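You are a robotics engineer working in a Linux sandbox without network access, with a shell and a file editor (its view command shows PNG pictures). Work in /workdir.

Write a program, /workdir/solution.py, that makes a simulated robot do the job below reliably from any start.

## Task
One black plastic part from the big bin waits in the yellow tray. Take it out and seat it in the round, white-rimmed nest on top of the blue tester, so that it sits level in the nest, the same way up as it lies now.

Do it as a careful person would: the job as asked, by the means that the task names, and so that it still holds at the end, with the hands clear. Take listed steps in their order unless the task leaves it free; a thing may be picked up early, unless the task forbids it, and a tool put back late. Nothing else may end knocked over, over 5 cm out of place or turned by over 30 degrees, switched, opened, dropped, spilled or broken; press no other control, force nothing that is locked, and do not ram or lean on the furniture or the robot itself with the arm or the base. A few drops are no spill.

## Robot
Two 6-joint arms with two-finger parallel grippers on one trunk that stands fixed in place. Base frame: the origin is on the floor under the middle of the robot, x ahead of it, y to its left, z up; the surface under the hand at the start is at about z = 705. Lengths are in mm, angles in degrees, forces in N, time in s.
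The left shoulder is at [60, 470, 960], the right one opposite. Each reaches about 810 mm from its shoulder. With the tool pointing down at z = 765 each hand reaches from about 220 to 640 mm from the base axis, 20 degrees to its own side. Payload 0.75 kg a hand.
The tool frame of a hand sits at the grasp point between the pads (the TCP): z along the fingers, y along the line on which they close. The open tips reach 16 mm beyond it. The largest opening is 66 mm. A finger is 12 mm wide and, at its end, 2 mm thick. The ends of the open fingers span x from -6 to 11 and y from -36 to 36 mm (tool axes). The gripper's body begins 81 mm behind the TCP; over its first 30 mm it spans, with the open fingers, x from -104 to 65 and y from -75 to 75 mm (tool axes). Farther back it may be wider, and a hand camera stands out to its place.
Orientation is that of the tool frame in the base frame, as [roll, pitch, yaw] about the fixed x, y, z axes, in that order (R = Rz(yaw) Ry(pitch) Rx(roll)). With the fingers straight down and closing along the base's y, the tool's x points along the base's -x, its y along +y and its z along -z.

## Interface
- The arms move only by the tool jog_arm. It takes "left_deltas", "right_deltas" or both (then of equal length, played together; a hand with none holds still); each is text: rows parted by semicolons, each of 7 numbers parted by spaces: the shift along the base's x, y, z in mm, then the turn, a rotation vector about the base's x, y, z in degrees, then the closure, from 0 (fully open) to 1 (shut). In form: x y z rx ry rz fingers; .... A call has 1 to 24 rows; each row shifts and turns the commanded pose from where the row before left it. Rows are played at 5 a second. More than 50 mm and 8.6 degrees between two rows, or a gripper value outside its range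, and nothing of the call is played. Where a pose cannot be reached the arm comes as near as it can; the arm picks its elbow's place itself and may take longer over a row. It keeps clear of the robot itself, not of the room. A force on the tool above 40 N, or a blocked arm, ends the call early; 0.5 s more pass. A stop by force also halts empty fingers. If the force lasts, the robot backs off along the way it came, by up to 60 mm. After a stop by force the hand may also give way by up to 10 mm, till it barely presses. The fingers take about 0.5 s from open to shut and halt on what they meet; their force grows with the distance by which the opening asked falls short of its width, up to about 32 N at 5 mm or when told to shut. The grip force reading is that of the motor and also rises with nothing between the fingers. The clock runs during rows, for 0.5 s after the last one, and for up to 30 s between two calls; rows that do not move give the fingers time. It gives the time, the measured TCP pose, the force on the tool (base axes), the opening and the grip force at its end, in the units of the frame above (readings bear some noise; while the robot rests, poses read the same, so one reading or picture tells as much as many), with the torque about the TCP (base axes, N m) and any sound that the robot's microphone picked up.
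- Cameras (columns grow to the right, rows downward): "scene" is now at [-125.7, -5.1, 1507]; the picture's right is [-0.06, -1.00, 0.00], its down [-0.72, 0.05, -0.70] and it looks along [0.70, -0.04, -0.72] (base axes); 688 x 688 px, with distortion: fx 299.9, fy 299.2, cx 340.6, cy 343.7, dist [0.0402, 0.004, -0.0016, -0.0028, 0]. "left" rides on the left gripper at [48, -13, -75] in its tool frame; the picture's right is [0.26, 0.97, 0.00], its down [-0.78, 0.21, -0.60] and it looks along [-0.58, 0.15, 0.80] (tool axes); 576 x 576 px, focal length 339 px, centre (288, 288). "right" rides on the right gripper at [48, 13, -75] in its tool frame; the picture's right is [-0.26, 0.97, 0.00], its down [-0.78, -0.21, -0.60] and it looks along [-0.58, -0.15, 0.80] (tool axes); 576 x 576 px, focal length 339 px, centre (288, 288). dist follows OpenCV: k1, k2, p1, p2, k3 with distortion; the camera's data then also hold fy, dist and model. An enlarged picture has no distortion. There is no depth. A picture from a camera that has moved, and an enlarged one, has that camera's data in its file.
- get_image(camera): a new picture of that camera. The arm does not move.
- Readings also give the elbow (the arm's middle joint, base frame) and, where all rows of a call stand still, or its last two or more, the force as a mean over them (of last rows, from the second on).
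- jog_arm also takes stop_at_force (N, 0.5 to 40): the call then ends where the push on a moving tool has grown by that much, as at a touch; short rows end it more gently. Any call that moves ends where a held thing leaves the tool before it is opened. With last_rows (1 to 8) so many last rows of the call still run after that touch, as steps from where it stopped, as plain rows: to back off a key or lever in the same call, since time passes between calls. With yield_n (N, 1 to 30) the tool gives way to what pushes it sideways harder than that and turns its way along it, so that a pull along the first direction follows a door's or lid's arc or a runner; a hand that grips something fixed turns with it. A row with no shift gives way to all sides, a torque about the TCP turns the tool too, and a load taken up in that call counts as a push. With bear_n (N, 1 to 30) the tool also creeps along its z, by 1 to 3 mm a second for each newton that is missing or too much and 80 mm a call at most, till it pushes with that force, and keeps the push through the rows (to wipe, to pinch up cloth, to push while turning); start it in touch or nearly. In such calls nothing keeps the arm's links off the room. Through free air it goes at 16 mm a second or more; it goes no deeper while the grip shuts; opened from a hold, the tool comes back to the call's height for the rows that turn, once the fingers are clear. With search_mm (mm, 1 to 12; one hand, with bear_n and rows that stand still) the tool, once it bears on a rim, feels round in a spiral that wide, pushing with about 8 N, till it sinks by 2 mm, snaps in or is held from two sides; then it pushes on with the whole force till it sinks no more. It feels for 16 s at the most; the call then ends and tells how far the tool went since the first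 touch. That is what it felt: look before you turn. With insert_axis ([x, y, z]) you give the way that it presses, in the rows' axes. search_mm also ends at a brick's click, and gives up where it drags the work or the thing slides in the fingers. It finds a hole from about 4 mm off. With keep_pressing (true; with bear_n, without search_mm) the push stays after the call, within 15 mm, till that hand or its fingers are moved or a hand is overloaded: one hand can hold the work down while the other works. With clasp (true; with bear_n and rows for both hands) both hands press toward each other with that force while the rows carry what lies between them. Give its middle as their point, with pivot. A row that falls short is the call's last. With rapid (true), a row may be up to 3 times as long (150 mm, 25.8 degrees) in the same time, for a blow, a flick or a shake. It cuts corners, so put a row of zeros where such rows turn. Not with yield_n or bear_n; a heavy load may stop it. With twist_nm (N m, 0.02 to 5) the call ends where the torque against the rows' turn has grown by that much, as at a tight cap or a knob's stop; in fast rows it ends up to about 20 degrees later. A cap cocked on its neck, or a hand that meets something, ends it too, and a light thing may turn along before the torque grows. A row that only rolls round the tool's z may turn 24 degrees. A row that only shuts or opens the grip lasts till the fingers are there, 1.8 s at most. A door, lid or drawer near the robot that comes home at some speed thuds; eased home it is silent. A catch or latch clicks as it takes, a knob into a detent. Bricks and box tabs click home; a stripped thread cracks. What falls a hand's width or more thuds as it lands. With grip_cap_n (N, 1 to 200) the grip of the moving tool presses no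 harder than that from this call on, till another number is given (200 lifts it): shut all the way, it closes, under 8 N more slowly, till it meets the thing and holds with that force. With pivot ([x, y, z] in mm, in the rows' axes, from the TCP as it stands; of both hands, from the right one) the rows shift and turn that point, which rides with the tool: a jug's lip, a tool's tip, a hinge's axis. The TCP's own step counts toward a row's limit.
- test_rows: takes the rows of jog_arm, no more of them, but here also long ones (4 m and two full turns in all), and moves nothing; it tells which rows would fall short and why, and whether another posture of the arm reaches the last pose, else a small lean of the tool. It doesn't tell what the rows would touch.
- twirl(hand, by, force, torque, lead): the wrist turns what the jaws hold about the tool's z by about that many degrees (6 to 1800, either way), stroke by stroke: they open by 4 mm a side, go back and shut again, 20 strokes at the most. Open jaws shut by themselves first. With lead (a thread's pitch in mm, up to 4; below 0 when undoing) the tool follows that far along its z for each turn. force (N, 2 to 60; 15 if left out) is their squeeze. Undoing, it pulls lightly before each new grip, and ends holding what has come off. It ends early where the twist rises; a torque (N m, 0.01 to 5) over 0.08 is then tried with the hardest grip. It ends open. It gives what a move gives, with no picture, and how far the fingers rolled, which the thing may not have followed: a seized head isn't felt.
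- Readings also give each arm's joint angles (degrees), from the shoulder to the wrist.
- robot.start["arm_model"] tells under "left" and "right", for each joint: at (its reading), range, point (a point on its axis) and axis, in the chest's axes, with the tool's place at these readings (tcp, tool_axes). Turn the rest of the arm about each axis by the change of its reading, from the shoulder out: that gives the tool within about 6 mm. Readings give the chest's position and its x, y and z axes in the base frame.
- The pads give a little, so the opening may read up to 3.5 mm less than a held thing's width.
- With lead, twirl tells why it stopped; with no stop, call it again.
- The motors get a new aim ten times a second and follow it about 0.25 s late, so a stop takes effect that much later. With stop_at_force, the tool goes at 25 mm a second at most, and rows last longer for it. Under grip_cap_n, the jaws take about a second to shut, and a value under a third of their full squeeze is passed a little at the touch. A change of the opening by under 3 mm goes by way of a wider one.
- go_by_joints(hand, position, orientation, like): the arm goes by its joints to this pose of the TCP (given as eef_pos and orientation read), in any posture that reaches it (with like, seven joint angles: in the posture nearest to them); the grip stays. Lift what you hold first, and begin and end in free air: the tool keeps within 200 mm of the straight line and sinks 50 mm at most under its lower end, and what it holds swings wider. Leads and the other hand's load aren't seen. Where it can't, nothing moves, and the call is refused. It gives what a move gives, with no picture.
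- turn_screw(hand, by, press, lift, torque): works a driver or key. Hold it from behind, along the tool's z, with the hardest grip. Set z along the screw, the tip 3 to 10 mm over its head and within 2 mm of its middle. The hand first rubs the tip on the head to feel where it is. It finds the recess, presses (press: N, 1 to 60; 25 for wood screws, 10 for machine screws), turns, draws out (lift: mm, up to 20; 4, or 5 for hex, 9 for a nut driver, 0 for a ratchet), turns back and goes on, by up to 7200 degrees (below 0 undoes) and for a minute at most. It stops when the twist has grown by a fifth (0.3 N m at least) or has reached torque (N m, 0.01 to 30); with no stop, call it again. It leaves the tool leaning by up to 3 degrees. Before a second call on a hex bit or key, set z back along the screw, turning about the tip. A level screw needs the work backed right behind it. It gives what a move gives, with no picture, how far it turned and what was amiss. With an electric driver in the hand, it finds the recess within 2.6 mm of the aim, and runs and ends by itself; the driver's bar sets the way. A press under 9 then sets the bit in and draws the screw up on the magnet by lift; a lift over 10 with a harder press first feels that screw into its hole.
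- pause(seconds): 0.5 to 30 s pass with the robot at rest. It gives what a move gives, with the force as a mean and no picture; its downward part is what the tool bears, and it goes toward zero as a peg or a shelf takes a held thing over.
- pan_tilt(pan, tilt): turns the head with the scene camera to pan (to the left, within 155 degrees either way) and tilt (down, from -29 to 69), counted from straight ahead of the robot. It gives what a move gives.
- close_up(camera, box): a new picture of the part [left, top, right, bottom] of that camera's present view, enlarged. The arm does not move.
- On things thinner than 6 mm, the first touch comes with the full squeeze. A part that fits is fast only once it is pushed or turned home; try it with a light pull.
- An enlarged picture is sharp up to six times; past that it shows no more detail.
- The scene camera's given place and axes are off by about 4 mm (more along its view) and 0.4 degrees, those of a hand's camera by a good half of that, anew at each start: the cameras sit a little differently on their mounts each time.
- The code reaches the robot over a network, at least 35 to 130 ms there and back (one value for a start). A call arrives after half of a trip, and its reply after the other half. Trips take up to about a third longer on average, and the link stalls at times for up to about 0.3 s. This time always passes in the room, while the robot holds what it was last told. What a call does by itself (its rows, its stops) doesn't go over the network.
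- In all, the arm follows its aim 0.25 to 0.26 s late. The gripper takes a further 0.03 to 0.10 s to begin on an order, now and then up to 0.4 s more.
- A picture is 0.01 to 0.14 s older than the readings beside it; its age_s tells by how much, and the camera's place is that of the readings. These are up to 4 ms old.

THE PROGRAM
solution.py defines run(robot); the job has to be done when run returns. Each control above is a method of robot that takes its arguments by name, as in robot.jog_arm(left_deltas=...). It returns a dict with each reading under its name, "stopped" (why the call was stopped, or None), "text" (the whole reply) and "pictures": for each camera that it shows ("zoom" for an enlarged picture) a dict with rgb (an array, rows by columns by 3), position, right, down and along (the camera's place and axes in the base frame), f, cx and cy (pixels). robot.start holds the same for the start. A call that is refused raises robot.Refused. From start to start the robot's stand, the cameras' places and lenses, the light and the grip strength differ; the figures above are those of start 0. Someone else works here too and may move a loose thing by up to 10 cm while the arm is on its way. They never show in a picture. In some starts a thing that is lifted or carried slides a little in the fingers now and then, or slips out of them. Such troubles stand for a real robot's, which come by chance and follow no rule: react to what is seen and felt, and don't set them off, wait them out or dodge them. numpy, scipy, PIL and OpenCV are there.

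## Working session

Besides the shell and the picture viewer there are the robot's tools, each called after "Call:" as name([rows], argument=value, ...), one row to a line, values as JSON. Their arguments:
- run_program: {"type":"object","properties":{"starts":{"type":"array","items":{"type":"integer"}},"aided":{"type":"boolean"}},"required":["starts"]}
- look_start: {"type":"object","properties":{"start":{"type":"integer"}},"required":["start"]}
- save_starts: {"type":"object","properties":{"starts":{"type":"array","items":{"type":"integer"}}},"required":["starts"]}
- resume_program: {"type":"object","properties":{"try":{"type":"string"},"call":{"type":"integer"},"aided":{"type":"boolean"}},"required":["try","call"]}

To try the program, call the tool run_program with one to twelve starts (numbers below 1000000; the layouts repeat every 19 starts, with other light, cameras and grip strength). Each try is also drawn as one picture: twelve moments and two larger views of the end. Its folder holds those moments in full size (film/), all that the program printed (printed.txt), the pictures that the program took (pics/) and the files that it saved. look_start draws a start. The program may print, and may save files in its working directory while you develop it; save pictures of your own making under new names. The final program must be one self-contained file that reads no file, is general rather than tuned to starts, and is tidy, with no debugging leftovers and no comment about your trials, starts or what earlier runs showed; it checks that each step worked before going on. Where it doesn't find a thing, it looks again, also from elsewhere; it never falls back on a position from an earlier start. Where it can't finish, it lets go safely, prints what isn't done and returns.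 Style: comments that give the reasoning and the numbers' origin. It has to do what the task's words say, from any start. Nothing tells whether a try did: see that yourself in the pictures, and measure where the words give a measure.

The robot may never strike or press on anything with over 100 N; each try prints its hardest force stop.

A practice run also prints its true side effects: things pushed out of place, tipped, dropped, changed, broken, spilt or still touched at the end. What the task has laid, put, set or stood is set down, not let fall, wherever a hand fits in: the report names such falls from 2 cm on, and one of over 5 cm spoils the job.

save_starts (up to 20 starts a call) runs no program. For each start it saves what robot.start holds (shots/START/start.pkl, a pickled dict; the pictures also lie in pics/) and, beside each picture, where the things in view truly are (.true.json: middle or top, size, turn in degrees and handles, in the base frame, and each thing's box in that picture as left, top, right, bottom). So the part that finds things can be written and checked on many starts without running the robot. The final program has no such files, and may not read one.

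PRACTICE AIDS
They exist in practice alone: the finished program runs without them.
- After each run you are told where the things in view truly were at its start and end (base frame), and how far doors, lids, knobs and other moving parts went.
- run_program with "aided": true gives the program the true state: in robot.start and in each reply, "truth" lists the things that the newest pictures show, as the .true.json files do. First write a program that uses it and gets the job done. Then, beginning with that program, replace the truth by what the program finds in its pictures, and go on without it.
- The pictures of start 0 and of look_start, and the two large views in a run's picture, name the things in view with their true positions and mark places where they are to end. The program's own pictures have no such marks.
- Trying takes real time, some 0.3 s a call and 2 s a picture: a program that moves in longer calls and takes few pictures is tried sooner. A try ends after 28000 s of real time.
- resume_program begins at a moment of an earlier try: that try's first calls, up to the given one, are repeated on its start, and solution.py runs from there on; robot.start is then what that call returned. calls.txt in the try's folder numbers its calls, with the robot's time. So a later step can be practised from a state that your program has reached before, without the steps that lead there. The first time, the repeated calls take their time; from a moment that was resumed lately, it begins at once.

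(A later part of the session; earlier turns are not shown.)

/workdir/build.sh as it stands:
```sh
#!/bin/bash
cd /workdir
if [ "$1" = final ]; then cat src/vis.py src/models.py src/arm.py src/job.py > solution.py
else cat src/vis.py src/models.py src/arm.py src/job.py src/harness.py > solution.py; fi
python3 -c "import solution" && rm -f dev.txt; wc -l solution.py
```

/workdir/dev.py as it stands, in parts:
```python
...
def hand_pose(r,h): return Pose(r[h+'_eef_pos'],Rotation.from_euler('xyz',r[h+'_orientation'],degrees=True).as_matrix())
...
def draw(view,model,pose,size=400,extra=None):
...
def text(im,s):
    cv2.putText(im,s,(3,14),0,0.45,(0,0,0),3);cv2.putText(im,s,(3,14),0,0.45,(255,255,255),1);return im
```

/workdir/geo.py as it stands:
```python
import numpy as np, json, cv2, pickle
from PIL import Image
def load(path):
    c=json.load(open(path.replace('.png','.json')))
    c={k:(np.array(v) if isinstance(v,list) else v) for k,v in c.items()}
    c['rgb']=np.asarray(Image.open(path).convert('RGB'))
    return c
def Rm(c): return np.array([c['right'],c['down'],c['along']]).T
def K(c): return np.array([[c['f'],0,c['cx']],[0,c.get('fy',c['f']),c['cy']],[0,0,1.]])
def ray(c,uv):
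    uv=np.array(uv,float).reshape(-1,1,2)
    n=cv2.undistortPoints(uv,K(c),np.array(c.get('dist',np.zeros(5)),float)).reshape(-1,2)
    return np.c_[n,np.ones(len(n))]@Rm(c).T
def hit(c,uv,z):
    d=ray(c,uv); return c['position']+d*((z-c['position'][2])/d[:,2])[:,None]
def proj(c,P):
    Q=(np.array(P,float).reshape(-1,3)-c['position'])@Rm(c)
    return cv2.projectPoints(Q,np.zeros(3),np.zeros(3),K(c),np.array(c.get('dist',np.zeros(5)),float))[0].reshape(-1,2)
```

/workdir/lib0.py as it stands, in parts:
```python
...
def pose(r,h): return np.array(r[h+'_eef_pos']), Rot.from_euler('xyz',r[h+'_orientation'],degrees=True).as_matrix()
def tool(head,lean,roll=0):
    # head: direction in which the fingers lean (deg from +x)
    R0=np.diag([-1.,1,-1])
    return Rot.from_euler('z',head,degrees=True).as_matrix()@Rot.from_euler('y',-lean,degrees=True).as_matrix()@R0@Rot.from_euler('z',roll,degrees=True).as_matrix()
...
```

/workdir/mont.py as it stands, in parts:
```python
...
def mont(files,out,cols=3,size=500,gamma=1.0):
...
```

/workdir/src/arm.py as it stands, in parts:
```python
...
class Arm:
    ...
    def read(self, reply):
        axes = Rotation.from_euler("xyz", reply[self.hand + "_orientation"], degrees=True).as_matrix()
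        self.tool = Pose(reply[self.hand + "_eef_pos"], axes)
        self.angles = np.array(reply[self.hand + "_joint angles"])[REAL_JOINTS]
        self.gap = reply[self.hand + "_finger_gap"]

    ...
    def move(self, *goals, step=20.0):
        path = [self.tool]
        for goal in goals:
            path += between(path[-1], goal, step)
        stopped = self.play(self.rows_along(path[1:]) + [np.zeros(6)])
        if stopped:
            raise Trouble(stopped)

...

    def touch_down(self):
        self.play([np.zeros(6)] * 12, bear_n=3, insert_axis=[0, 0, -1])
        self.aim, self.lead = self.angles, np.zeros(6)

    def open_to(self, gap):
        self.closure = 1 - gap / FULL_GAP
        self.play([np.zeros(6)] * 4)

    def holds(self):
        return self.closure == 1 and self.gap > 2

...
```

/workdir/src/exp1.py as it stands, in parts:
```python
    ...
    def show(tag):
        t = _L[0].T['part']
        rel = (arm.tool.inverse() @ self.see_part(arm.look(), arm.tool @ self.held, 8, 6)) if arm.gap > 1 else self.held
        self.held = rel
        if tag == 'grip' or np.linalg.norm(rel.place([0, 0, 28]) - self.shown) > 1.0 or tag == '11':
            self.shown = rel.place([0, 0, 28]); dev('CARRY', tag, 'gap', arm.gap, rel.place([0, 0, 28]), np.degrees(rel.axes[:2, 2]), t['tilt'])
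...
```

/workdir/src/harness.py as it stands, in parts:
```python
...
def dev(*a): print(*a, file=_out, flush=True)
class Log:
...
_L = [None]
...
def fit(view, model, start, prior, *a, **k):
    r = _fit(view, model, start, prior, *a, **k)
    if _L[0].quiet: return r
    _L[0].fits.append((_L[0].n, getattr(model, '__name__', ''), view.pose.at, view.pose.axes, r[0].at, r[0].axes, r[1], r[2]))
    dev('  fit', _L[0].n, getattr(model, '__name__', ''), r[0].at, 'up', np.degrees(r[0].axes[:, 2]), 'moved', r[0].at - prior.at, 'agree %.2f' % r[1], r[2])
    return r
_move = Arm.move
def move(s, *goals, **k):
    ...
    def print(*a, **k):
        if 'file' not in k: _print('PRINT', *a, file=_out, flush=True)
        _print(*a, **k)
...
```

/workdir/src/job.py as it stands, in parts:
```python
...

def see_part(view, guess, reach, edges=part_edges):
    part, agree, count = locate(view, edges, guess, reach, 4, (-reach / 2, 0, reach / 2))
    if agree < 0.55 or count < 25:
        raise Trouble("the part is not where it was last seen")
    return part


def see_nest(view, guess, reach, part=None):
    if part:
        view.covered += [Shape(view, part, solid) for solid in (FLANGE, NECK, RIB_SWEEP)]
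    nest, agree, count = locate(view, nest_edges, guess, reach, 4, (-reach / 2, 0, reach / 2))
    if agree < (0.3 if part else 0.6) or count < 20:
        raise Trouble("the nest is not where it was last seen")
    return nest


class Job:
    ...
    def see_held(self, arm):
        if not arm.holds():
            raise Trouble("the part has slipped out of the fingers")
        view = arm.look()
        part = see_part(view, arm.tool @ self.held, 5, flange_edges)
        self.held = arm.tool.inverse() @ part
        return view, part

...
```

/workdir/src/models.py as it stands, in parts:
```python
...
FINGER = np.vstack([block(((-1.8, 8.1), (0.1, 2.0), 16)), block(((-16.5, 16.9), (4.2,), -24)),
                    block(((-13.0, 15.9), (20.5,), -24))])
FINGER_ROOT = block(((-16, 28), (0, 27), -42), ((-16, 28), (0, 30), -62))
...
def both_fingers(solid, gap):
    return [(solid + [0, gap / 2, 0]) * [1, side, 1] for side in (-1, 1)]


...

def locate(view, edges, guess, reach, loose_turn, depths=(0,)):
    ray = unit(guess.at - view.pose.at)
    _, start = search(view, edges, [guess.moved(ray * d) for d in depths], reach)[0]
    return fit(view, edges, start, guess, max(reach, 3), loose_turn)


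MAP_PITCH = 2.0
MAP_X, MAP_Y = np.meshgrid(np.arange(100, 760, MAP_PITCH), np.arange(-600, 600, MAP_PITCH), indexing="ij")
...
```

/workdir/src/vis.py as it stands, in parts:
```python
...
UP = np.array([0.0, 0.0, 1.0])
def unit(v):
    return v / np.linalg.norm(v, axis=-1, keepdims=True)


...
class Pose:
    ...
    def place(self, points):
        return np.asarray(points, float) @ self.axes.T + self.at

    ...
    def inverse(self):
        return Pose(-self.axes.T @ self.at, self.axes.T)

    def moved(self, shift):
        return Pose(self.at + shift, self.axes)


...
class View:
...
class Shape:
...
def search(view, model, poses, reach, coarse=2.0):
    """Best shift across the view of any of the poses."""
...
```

```bash
cd /workdir; cut -c1-170 runs/014_start8/dev.txt
```

```text
      TRUTH 0 part [340.0, -140.0, 729.0] -90.0 0
      TRUTH 0 yellow tray [340.0, -140.0, 722.0] -90.0 0
move 1 left [285.3 362.6 975.3] err [-4.7  2.7 -4.8  0.2  2.3  0.1] gap 66.0 J [ 24.9 -16.6 124.    0.8  74.9  -0.3]
move 2 right [ 287.5 -361.7  974.5] err [-2.3 -1.6 -5.6 -0.2  1.7 -0.1] gap 66.0 J [ 25.  -16.5 124.1   0.6  74.1  -0.1]
  fit 4 nest_edges [489.7  55.4 738.8] up [ 0.3 -0.1 57.3] moved [ 7.7 -4.6 -9.2] agree 0.85 184
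  fit 5 part_edges [ 345.5 -140.2  701.3] up [ 0.3 -0.1 57.3] moved [ 3.5  3.8 -7.7] agree 0.97 77
move 7 left [481.9  51.3 829.9] err [-2.1 -6.7  7.8 -1.4 -0.7 -0.9] gap 66.0 J [44.5 38.8 82.7  1.7 27.2 -1.8]
  CAL left 0.93 [ 47.8 -13.  -74.9]
  fit 8 nest_edges [484.2  51.1 747.4] up [-1.3  0.4 57.3] moved [ 2.2 -8.9 -0.6] agree 0.84 149
move 9 left [ 326.4 -101.2  807.5] err [-1.8  1.  -1.   0.4  0.1  0.2] gap 66.0 J [65.  48.3 68.1  0.  34.2  0.2]
  CAL left 1.00 [ 47.9 -13.  -74.9]
  fit 10 part_edges [ 338.7 -145.   710. ] up [-1.6  1.  57.3] moved [-6.8 -4.8  8.6] agree 0.96 79
move 11 left [ 329.1 -125.2  785.5] err [ 1.7 -1.6  3.8 -0.9 -0.4 -0.2] gap 66.0 J [66.1 54.  62.6 -2.6 30.9  2.4]
  fit 12 part_edges [ 337.6 -144.9  710.2] up [-1.8  1.4 57.3] moved [-1.1  0.1  0.2] agree 0.96 78
move 13 left [ 329.7 -130.2  772.2] err [ 0.9 -1.5  0.7 -0.  -0.2 -0.3] gap 66.0 J [66.3 56.7 59.8 -3.  31.5  2.8]
  fit 14 part_edges [ 337.6 -145.   710.1] up [-1.8  1.3 57.3] moved [-0.  -0.1 -0.1] agree 0.95 78
move 15 left [ 330.2 -131.5  764.5] err [-0.8  1.7  0.7  0.1  0.1  0.2] gap 66.0 J [66.3 58.  58.6 -3.4 31.6  3.7]
  fit 16 part_edges [ 337.1 -144.8  710.3] up [-1.6  1.1 57.3] moved [-0.5  0.2  0.2] agree 0.86 79
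move 17 left [ 334.8 -141.6  750.4] err [ 0.2 -0.5  0.8  0.  -0.1  0.3] gap 66.0 J [66.4 62.2 52.9 -3.4 32.9  3.7]
  fit 18 part_edges [ 337.3 -144.8  709.8] up [-2.1  1.8 57.2] moved [ 0.2  0.  -0.5] agree 0.91 74
move 19 left [ 336.3 -146.3  738.8] err [-1.1  0.1 -0.1 -0.3  0.3 -0.2] gap 66.0 J [66.2 64.8 50.  -1.9 33.1  2.1]
      TRUTH 20 part [340.0, -140.0, 730.0] -89.0 2
open_to 20 0 -> 57.2
  fit 21 flange_edges [ 339.9 -145.4  710.2] up [-1.6  2.2 57.2] moved [ 1.7 -0.5  1. ] agree 0.53 53
PRINT Trying again: the part is not where it was last seen
      TRUTH 22 part [344.0, -131.0, 741.0] -89.0 2
move 22 left [ 342.4 -137.5  748.5] err [ 0.3  0.9 -0.5  0.2  0.3  0.6] gap 57.2 J [64.9 63.7 49.2  1.  37.7 -0.3]
      TRUTH 23 part [345.0, -134.0, 730.0] -89.0 2
touch_down 23 went [  1.1  -2.9 -10.8  -0.7  -0.3  -0. ]
      TRUTH 24 part [345.0, -134.0, 729.0] -89.0 0
open_to 24 66.0 -> 66.0
      TRUTH 25 part [344.0, -131.0, 729.0] -88.0 0
      TRUTH 25 yellow tray [339.0, -138.0, 722.0] -89.0 0
move 25 left [ 332.4 -116.8  756.9] err [ -1.8   3.1 -19.9   1.4   0.6  -0.2] gap 66.0 J [64.9 57.5 60.   1.3 33.8 -0.6]
open_to 26 66.0 -> 66.0
open_to 27 66.0 -> 66.0
move 29 left [284.1 361.  975.4] err [-5.9  1.1 -4.7  0.5  0.8 -0.2] gap 66.0 J [ 26.1 -17.6 124.8  -0.1  73.7   0.8]
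  fit 31 part_edges [ 349.1 -131.6  701.7] up [ 0.3 -0.1 57.3] moved [15.1 -1.6 -7.3] agree 0.99 77
move 33 left [487.6  50.6 822.8] err [ 2.   1.3  1.4  0.2 -0.4  0.2] gap 66.0 J [44.9 41.  79.2 -2.6 30.6  2.5]
  fit 34 nest_edges [484.1  50.9 747.1] up [-1.5  0.5 57.3] moved [-0.1 -0.2 -0.3] agree 0.86 145
move 35 left [335.3 -95.2 810.3] err [ 2.8  1.1  0.  -0.3  0.1 -0.1] gap 66.0 J [63.8 48.3 66.9  1.  36.8 -1.3]
  fit 36 part_edges [ 343.  -135.8  709.6] up [-1.3  0.5 57.3] moved [-6.1 -4.2  7.9] agree 0.95 77
move 37 left [ 333.1 -118.6  786. ] err [ 0.7 -1.9  3.7 -0.4 -0.2 -0.2] gap 66.0 J [65.6 54.5 60.3 -2.4 36.   2.5]
  fit 38 part_edges [ 342.3 -136.   709.8] up [-1.7  0.9 57.3] moved [-0.7 -0.2  0.3] agree 0.94 78
move 39 left [ 334.9 -123.2  773.9] err [ 1.  -1.7  2.  -0.3 -0.2  0.5] gap 66.0 J [65.8 56.6 58.8 -3.6 34.8  4.1]
  fit 40 part_edges [ 341.8 -136.   709.9] up [-1.7  1.1 57.3] moved [-0.5 -0.1  0. ] agree 0.96 79
move 41 left [ 333.8 -124.7  764.6] err [-1.7  0.8  0.5  0.1  0.1 -0.4] gap 66.0 J [65.8 58.1 57.4 -2.8 35.2  2.8]
  fit 42 part_edges [ 341.8 -136.2  710.2] up [-1.7  1.3 57.3] moved [ 0.  -0.2  0.3] agree 0.96 78
move 43 left [ 336.1 -127.   761.6] err [ 0.2 -0.6 -1.1  0.  -0.2 -0. ] gap 66.0 J [65.8 59.  56.2 -3.4 35.3  3.4]
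  fit 44 part_edges [ 341.7 -136.3  709.8] up [-1.8  1.4 57.3] moved [-0.1 -0.1 -0.4] agree 0.95 79
move 45 left [ 338.9 -133.4  750.5] err [-0.3 -0.4  1.2  0.1 -0.  -0.1] gap 66.0 J [65.7 62.2 52.  -3.  36.4  3. ]
  fit 46 part_edges [ 341.5 -136.   710. ] up [-1.9  1.4 57.2] moved [-0.2  0.4  0.2] agree 0.92 75
move 47 left [ 342.4 -137.   738.4] err [ 0.6  0.9 -0.6 -0.2  0.3  0.3] gap 66.0 J [65.5 64.7 49.3 -2.5 36.4  3. ]
      TRUTH 48 part [345.0, -131.0, 729.0] -88.0 0
open_to 48 0 -> 57.6
  fit 49 flange_edges [ 342.6 -135.6  709.8] up [-2.1  1.8 57.2] moved [ 0.4  0.3 -0.3] agree 0.79 52
  HELD 49 [-0.3 -0.4 -0.2] [-26.1  -0.3] gap 57.6
      TRUTH 50 part [344.0, -131.0, 807.0] -88.0 1
move 50 left [ 343.  -136.8  815.7] err [-0.1  0.2 -6.   0.6  0.3  0.1] gap 57.6 J [65.4 57.2 48.7 -1.9 45.3  2.2]
  fit 51 flange_edges [ 342.2 -134.9  787.2] up [-1.8  0.6 57.3] moved [-0.2  0.2  0.2] agree 0.62 51
  HELD 51 [-0.4 -0.6 -0.4] [-26.5  -0.6] gap 57.6
      TRUTH 52 part [481.0, 56.0, 812.0] -68.0 1
move 52 left [480.8  51.1 821.6] err [-3.8  1.1  1.   0.   0.3 -0. ] gap 57.6 J [45.  40.4 80.3 -0.6 30.7  1.1]
  fit 53 flange_edges [478.3  52.9 793.4] up [-0.7  1.  57.3] moved [-0.7  0.5  0.2] agree 0.79 52
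  HELD 53 [ 0.3 -0.3 -1. ] [-26.5   0.2] gap 57.6
  fit 53 nest_edges [484.1  51.2 747.6] up [-0.9  0.  57.3] moved [0.  0.3 0.5] agree 0.73 119
  INNEST 53 [-5.1  1.7 45.8] tilt 1.0
      TRUTH 54 part [486.0, 56.0, 796.0] -67.0 1
move 54 left [486.3  50.6 805.7] err [ 0.2  1.6 -0.1 -0.1 -0.1 -0.1] gap 57.6 J [45.  42.9 78.7 -2.6 30.1  2.8]
  fit 55 flange_edges [483.9  52.9 777.6] up [-0.9  0.  57.3] moved [-0.1  0.1  0.1] agree 0.81 52
  HELD 55 [ 0.3 -0.3 -1.2] [-26.5   0.2] gap 57.6
  fit 55 nest_edges [483.7  51.  747.8] up [-0.8 -0.  57.3] moved [-0.4 -0.1  0.2] agree 0.74 117
  INNEST 55 [ 0.5  1.9 29.8] tilt 0.2
      TRUTH 56 part [488.0, 53.0, 788.0] -67.0 1
move 56 left [487.1  47.4 797.4] err [ 1.1 -1.3  0.5 -0.  -0.4  0.1] gap 57.6 J [45.1 44.3 77.9 -2.9 29.5  3.1]
  fit 57 flange_edges [484.5  50.  769.5] up [-1.  -0.2 57.3] moved [-0.2  0.2  0.2] agree 0.89 51
  HELD 57 [ 0.4 -0.3 -1.4] [-26.7   0.2] gap 57.6
  fit 57 nest_edges [483.4  50.7 747.5] up [-0.9 -0.  57.3] moved [-0.4 -0.4 -0.3] agree 0.74 116
  INNEST 57 [ 1.5 -0.7 21.9] tilt 0.2
      TRUTH 58 part [486.0, 52.0, 777.0] -68.0 1
move 58 left [485.9  46.5 786.6] err [ 0.1 -1.6  2.1 -0.  -0.   0. ] gap 57.6 J [45.1 45.4 78.2 -1.9 28.   1.6]
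  fit 59 flange_edges [483.6  48.6 758.5] up [-1.1 -0.2 57.3] moved [ 0.3 -0.4 -0.2] agree 0.84 51
  HELD 59 [ 0.  -0.6 -1. ] [-26.8  -0.2] gap 57.6
  fit 59 nest_edges [483.3  50.8 747.8] up [-0.9  0.2 57.3] moved [-0.   0.1  0.3] agree 0.80 117
  INNEST 59 [ 0.5 -2.2 10.6] tilt 0.5
      TRUTH 60 part [487.0, 54.0, 771.0] -68.0 1
move 60 left [486.1  48.6 780. ] err [ 0.4 -0.3  2.  -0.4 -0.2 -0. ] gap 57.6 J [44.7 45.8 79.2 -0.3 26.   0.1]
  fit 61 flange_edges [484.1  50.3 751.8] up [-0.8  0.9 57.3] moved [ 0.3 -0.  -0. ] agree 0.80 52
  HELD 61 [-0.2 -0.2 -0.9] [-26.8   0.2] gap 57.6
  fit 61 nest_edges [483.1  50.9 747.7] up [-1.   0.4 57.3] moved [-0.2  0.1 -0.2] agree 0.79 104
  INNEST 61 [ 1.  -0.7  4.2] tilt 0.5
      TRUTH 62 part [485.0, 54.0, 768.0] -69.0 0
open_to 62 66.0 -> 66.0
move 63 left [471.6  64.4 815.8] err [ 1.5  1.1 -3.7  0.2 -0.1  0.2] gap 66.0 J [44.6 38.3 85.8 -0.4 27.   0.2]
  fit 64 flange_edges [484.   50.2 749. ] up [-1.6  0.4 57.3] moved [ 0.9 -0.8  1.3] agree 0.90 77
  fit 64 nest_edges [483.8  50.9 748.2] up [-1.2  0.3 57.3] moved [ 0.7 -0.1  0.6] agree 0.81 76
  INNEST 64 [ 0.2 -0.7  0.7] tilt 0.4
move 66 left [285.6 361.1 978.1] err [-4.4  1.2 -2.   0.6  1.  -0. ] gap 66.0 J [ 25.9 -17.4 124.1  -0.1  74.4   0.8]
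```

```bash
cd /workdir; cat > show.py <<'E'
"""python3 show.py out size cols run:call [run:call...] : overlay the logged fits on the hand/zoom picture of that call"""
from dev import *
exec(open('src/models.py').read())
def pics(run):
    log=pickle.load(open(run+'/log.pkl','rb'))
    files=sorted(f for f in glob.glob(run+'/pics/*.png') if not os.path.basename(f).startswith('000'))
    k=0;out={};last=log[0][3]
    for n,name,kw,r in log:
        if 'left_eef_pos' in r: last=r
        if name in('get_image','close_up'): out[n]=(files[k],last);k+=1
    return out
def views(run,n):
    f,r=pics(run)[n];res=[]
    for m,name,ca,cx,at,ax,ag,cnt in pickle.load(open(run+'/fits.pkl','rb')):
        if m!=n: continue
        v=View(geo.load(f),Pose(ca,cx));h='left' if 'left' in f else 'right' if 'right' in f else None
        if h: v.covered=[Shape(v,hand_pose(r,h),F) for S in(FINGER,FINGER_ROOT) for F in both_fingers(S,r[h+'_finger_gap'])]
        res.append((v,name,Pose(at,ax),ag))
    return res
if __name__=='__main__':
    ims=[];size=int(sys.argv[2])
    for a in sys.argv[4:]:
        run,n=a.split(':');V=views('runs/'+run,int(n))
        v,name,p,ag=V[0]
        ims.append(text(draw(v,globals()[name],p,size),'%s %s %.2f'%(a,name,ag)))
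    mont.mont(ims,sys.argv[1],int(sys.argv[3]),size,1)
E
python3 show.py pics/m.png 500 3 014_start8:21 014_start8:49 014_start8:51 014_start8:61 014_start8:64 014_start8:18
python3 - <<'E'
import pickle
for n,name,kw,r in pickle.load(open('/workdir/runs/014_start8/log.pkl','rb')):
    if 22<=n<=26: print(n,name,r['time_s'],r['left_eef_pos'],r['left_force'])
E
grep -h "agree" runs/014_start[23]/dev.txt | awk '{print $2,$3,$(NF-1),$NF}' | tr '\n' ';'
```

```text
22 jog_arm 31.4 [342.4, -137.5, 748.5] [-11.6, 23.5, 7.0]
23 jog_arm 34.4 [343.5, -140.4, 737.7] [-7.9, 13.5, 7.7]
24 jog_arm 36.8 [343.3, -140.6, 737.9] [-3.6, 6.7, 0.3]
25 jog_arm 38.7 [332.4, -116.8, 756.9] [13.1, -27.3, -9.3]
26 jog_arm 40.1 [332.5, -116.7, 757.1] [11.2, -24.8, -8.9]
4 nest_edges 0.87 185;5 part_edges 1.00 77;8 nest_edges 0.88 186;10 part_edges 1.00 75;12 part_edges 0.94 78;14 part_edges 0.94 78;16 part_edges 0.95 77;18 part_edges 0.94 72;21 flange_edges 0.94 58;23 flange_edges 0.77 59;25 flange_edges 0.91 61;25 nest_edges 0.72 121;27 flange_edges 0.88 61;27 nest_edges 0.75 114;29 flange_edges 0.83 61;29 nest_edges 0.74 111;31 flange_edges 0.89 58;31 nest_edges 0.83 90;33 flange_edges 0.90 58;33 nest_edges 0.89 79;36 flange_edges 0.93 91;36 nest_edges 0.93 55;4 nest_edges 0.90 185;5 part_edges 0.97 77;8 nest_edges 0.86 163;10 part_edges 0.60 78;12 part_edges 0.88 78;14 part_edges 0.94 77;16 part_edges 0.94 77;18 part_edges 0.96 74;21 flange_edges 0.91 58;23 flange_edges 0.79 59;25 flange_edges 0.85 60;25 nest_edges 0.76 103;27 flange_edges 0.85 60;27 nest_edges 0.72 103;29 flange_edges 0.82 59;29 nest_edges 0.74 103;31 flange_edges 0.80 59;31 nest_edges 0.80 98;33 flange_edges 0.87 59;33 nest_edges 0.89 96;36 flange_edges 0.92 85;36 nest_edges 0.89 84;
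```

View /workdir/pics/m.png

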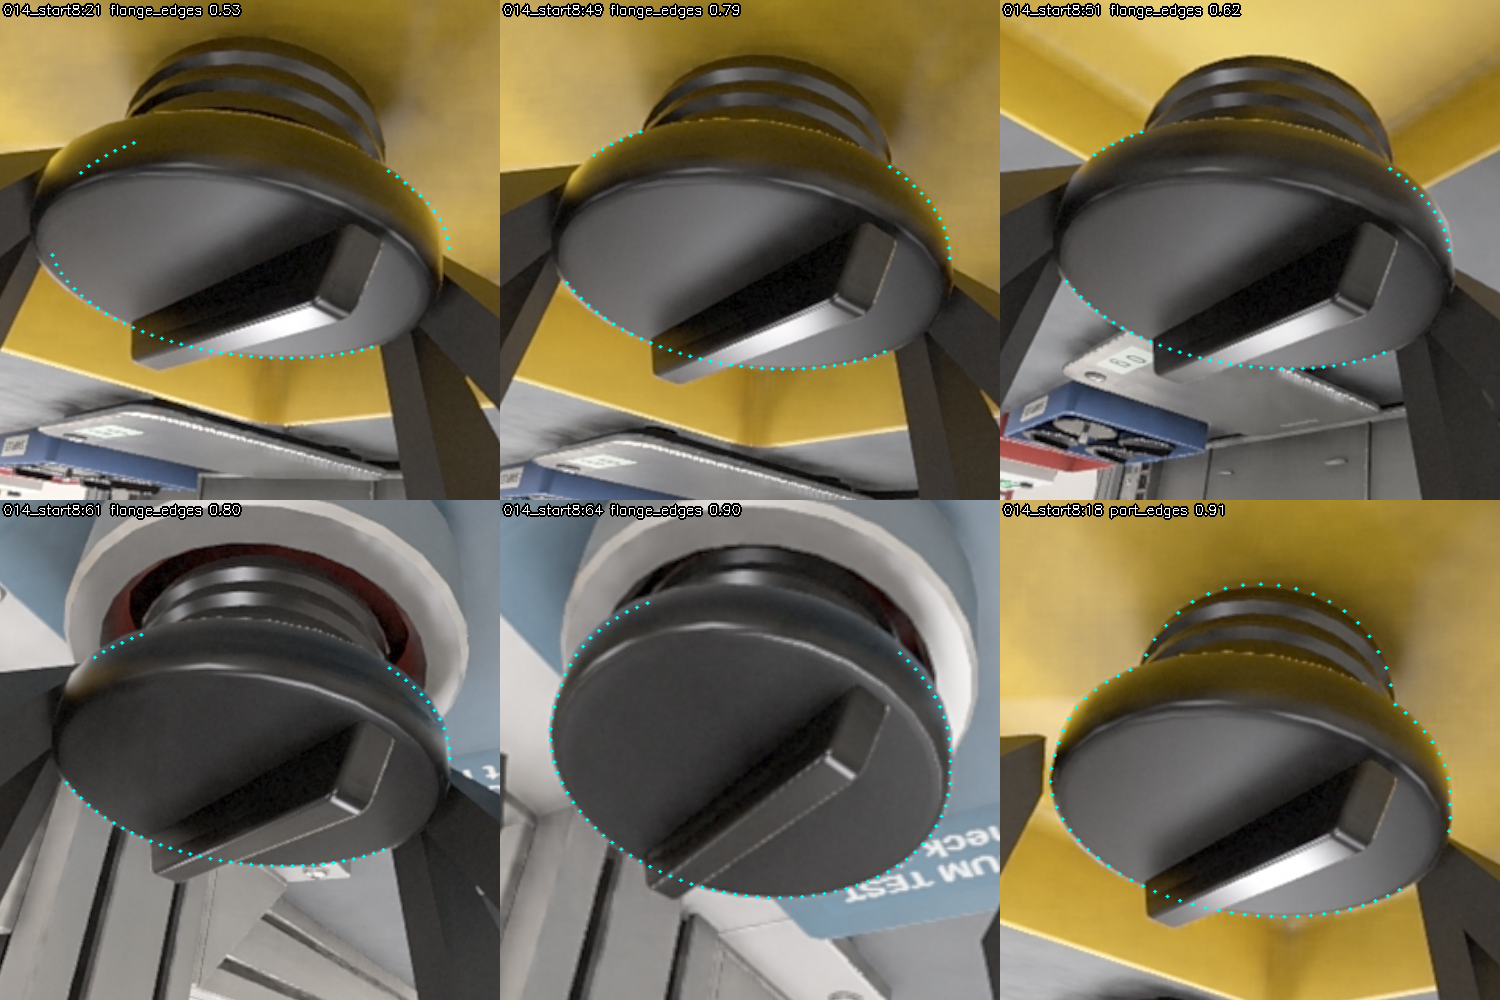

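```bash
cd /workdir; python3 - <<'E'
m=open('src/models.py').read()
a=m.index('def locate');b=m.index('MAP_PITCH =')
m=m[:a]+'''def locate(view, edges, guess, reach, loose_turn=4):
    ray = unit(guess.at - view.pose.at)
    seeds = search(view, edges, [guess.moved(ray * reach * share) for share in (-0.6, -0.3, 0, 0.3, 0.6)], reach)
    fits = [fit(view, edges, start, guess, reach, loose_turn) for start in [guess] + [pose for _, pose in seeds]]
    return max(fits, key=lambda result: result[1] * min(result[2], 40))


'''+m[b:]
open('src/models.py','w').write(m)
E
cat > t7.py <<'E'
from show import *
import time
for run,ns in (('014_start8',(10,16,21,49,51,53,59,61,64)),('014_start3',(10,12,21,23,31,33,36))):
    for n in ns:
        v,name,p,ag=views('runs/'+run,n)[0];s='%s %d %.2f'%(run,n,ag)
        f,r=pics('runs/'+run)[n];tool=hand_pose(r,'left')
        for e in (flange_edges,part_edges):
            t=time.time()
            q,a,c=locate(v,e,p.moved([1,-1,1]),40 if n==10 else 5)
            s+=' | %.2f %s %s %.1fs'%(a,(tool.inverse()@q).place([0,0,28]).round(1),np.degrees(q.axes[:2,2]).round(1),time.time()-t)
        print(s)
E
python3 t7.py; python3 show.py pics/m.png 500 2 014_start3:10 014_start3:12
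```

```text
014_start8 10 0.96 | 0.96 [-4.2 -7.9 82.5] [-1.8  1.2] 0.1s | 0.96 [-4.2 -7.9 82.3] [-1.7  1.1] 0.1s
014_start8 16 0.86 | 0.95 [ 2.2 -0.5 29.7] [-2.1  1.8] 0.1s | 0.85 [ 1.8 -0.4 29.7] [-1.6  1.1] 0.1s
014_start8 21 0.53 | 0.59 [ 2.7 -0.3 -1.4] [-2.8  1.8] 0.1s | 0.79 [ 2.5  0.  -1.7] [-4.4  2.1] 0.1s
014_start8 49 0.79 | 0.78 [ 2.6 -0.3 -0.5] [-2.2  2.2] 0.1s | 0.81 [ 2.5 -0.2 -0.3] [-2.4  2.3] 0.1s
014_start8 51 0.62 | 0.62 [ 2.6 -0.6 -0.9] [-1.9  0.6] 0.1s | 0.68 [ 2.5 -0.4 -0.6] [-2.1  1.3] 0.1s
014_start8 53 0.79 | 0.79 [ 3.3 -0.3 -1.5] [-0.7  1.1] 0.1s | 0.79 [ 2.8 -0.4 -0.8] [-1.2  1.3] 0.1s
014_start8 59 0.84 | 0.82 [ 2.9 -0.6 -1.3] [-1.3 -0.1] 0.1s | 0.66 [ 2.2 -1.  -0.7] [-1.5 -0.8] 0.1s
014_start8 61 0.80 | 0.87 [ 2.7 -0.2 -1.1] [-1.  1.] 0.1s | 0.66 [ 2.2 -0.7 -0.9] [-1.1 -0.1] 0.1s
014_start8 64 0.90 | 0.90 [ 2.9 -1.9 42.8] [-1.6  0.4] 0.1s | 0.80 [ 2.9 -1.9 43. ] [-1.7  0.5] 0.1s
014_start3 10 0.60 | 0.99 [-1.7  5.1 91.8] [1.7 2. ] 0.1s | 0.92 [-1.7  5.1 91.8] [1.7 1.9] 0.1s
014_start3 12 0.88 | 0.96 [ 5.6  0.9 44.7] [1.7 2.4] 0.1s | 0.88 [ 5.6  0.9 44.7] [1.7 2.4] 0.1s
014_start3 21 0.91 | 0.91 [ 2.5  0.1 -1.4] [1.8 2.9] 0.1s | 0.92 [ 2.7  0.  -1.7] [1.9 2.4] 0.1s
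014_start3 23 0.79 | 0.81 [ 2.8 -0.2 -1.6] [1.8 1.8] 0.1s | 0.87 [ 2.8 -0.2 -1.6] [1.8 1.8] 0.1s
014_start3 31 0.80 | 0.82 [ 2.6  0.1 -1.3] [1.8 2.6] 0.1s | 0.79 [ 2.7 -0.  -1.5] [2.  2.2] 0.1s
014_start3 33 0.87 | 0.90 [ 2.8 -0.2 -1.6] [1.2 2.3] 0.1s | 0.81 [ 2.7  0.1 -1.5] [1.5 2.6] 0.1s
014_start3 36 0.92 | 0.93 [ 1.  -1.7 41.3] [0.8 2.8] 0.1s | 0.83 [ 1.  -1.7 41.3] [0.8 2.7] 0.1s
```

View /workdir/pics/m.png

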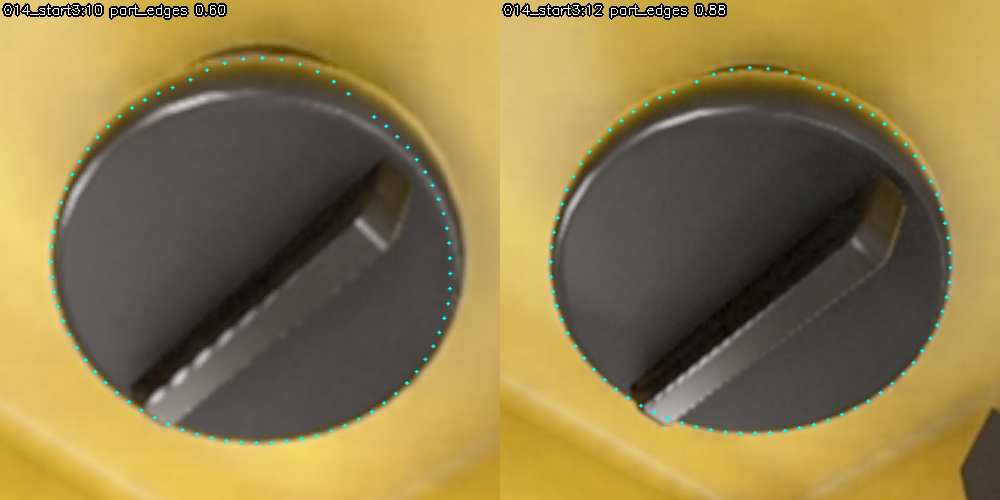

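```bash
cd /workdir; python3 - <<'E'
a=open('src/arm.py').read()
i=a.index('    def touch_down');j=a.index('    def open_to')
a=a[:i]+'''    def touch_down(self):
        behind = 0.0
        for _ in range(10):
            goal = self.tool.moved(-4 * UP)
            self.move(goal)
            behind = behind / 2 + self.tool.at[2] - goal.at[2]
            if behind > 4.2:
                return

'''+a[j:]
open('src/arm.py','w').write(a)
j=open('src/job.py').read()
j=j.replace('''def see_part(view, guess, reach, edges=part_edges):
    part, agree, count = locate(view, edges, guess, reach, 4, (-reach / 2, 0, reach / 2))
''','''def see_part(view, guess, reach):
    part, agree, count = locate(view, [part_edges, flange_edges], guess, reach)
''').replace("locate(view, nest_edges, guess, reach, 4, (-reach / 2, 0, reach / 2))","locate(view, [nest_edges], guess, reach)").replace(", flange_edges)",")")
open('src/job.py','w').write(j)
m=open('src/models.py').read()
a=m.index('def locate');b=m.index('MAP_PITCH =')
m=m[:a]+'''def locate(view, models, guess, reach, loose_turn=4):
    ray = unit(guess.at - view.pose.at)
    seeds = search(view, models[0], [guess.moved(ray * reach * share) for share in (-0.6, -0.3, 0, 0.3, 0.6)], reach)
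    fits = [fit(view, model, start, guess, reach, loose_turn)
            for start in [guess] + [pose for _, pose in seeds] for model in models]
    return max(fits, key=lambda result: result[1] * min(result[2], 40))


'''+m[b:]
open('src/models.py','w').write(m)
h=open('src/harness.py').read()
h=h.replace("_move = Arm.move",'''_locate = locate
def locate(view, models, guess, *a, **k):
    _L[0].quiet = True; r = _locate(view, models, guess, *a, **k); _L[0].quiet = False
    _L[0].fits.append((_L[0].n, models[0].__name__, view.pose.at, view.pose.axes, r[0].at, r[0].axes, r[1], r[2]))
    dev('  fit', _L[0].n, models[0].__name__, r[0].at, 'up', np.degrees(r[0].axes[:, 2]), 'moved', r[0].at - guess.at, 'agree %.2f' % r[1], r[2])
    return r
_move = Arm.move''')
open('src/harness.py','w').write(h)
E
./build.sh
cat > stats.py <<'E'
import sys,glob,re,pickle,numpy as np
for d in sorted(sum([glob.glob('runs/'+p) for p in sys.argv[1:]],[]),key=lambda s:(s[:8],int(s.split('start')[1]))):
    L=open(d+'/dev.txt').read().splitlines()
    num=lambda s:[float(x) for x in re.findall(r'-?\d+\.?\d*',s)]
    ag=lambda k:[float(l.split('agree')[1].split()[0]) for l in L if k in l and 'agree' in l]
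    held=np.array([num(l)[1:] for l in L if 'HELD' in l]) if any('HELD' in l for l in L) else np.zeros((1,6))
    inn=[num(l)[1:] for l in L if 'INNEST' in l]
    cal=[l.split()[2] for l in L if 'CAL' in l]
    tp=[num(l.split('part')[1]) for l in L if 'TRUTH' in l and ' part ' in l]
    log=pickle.load(open(d+'/log.pkl','rb'))
    print(d[5:],'n',len(log)-1,'cal',cal[-1:],'minP %.2f minN %.2f'%(min(ag('part_e') or [0]),min(ag('nest_e') or [0])),'held0',held[0,:3],'slide',np.ptp(held[:,:3],axis=0).round(1),'gap',held[:,5].min(),held[:,5].max(),'rel',inn[-2][2] if len(inn)>1 else None,'end',inn[-1] if inn else None,'T',tp[-1][2::2] if tp else None,[l[:70] for l in L if 'PRINT' in l or 'STOP' in l or 'Error' in l] or '', 'TRAY' if sum('yellow tray' in l for l in L)>1 else '')
E
```

```text
801 solution.py
```

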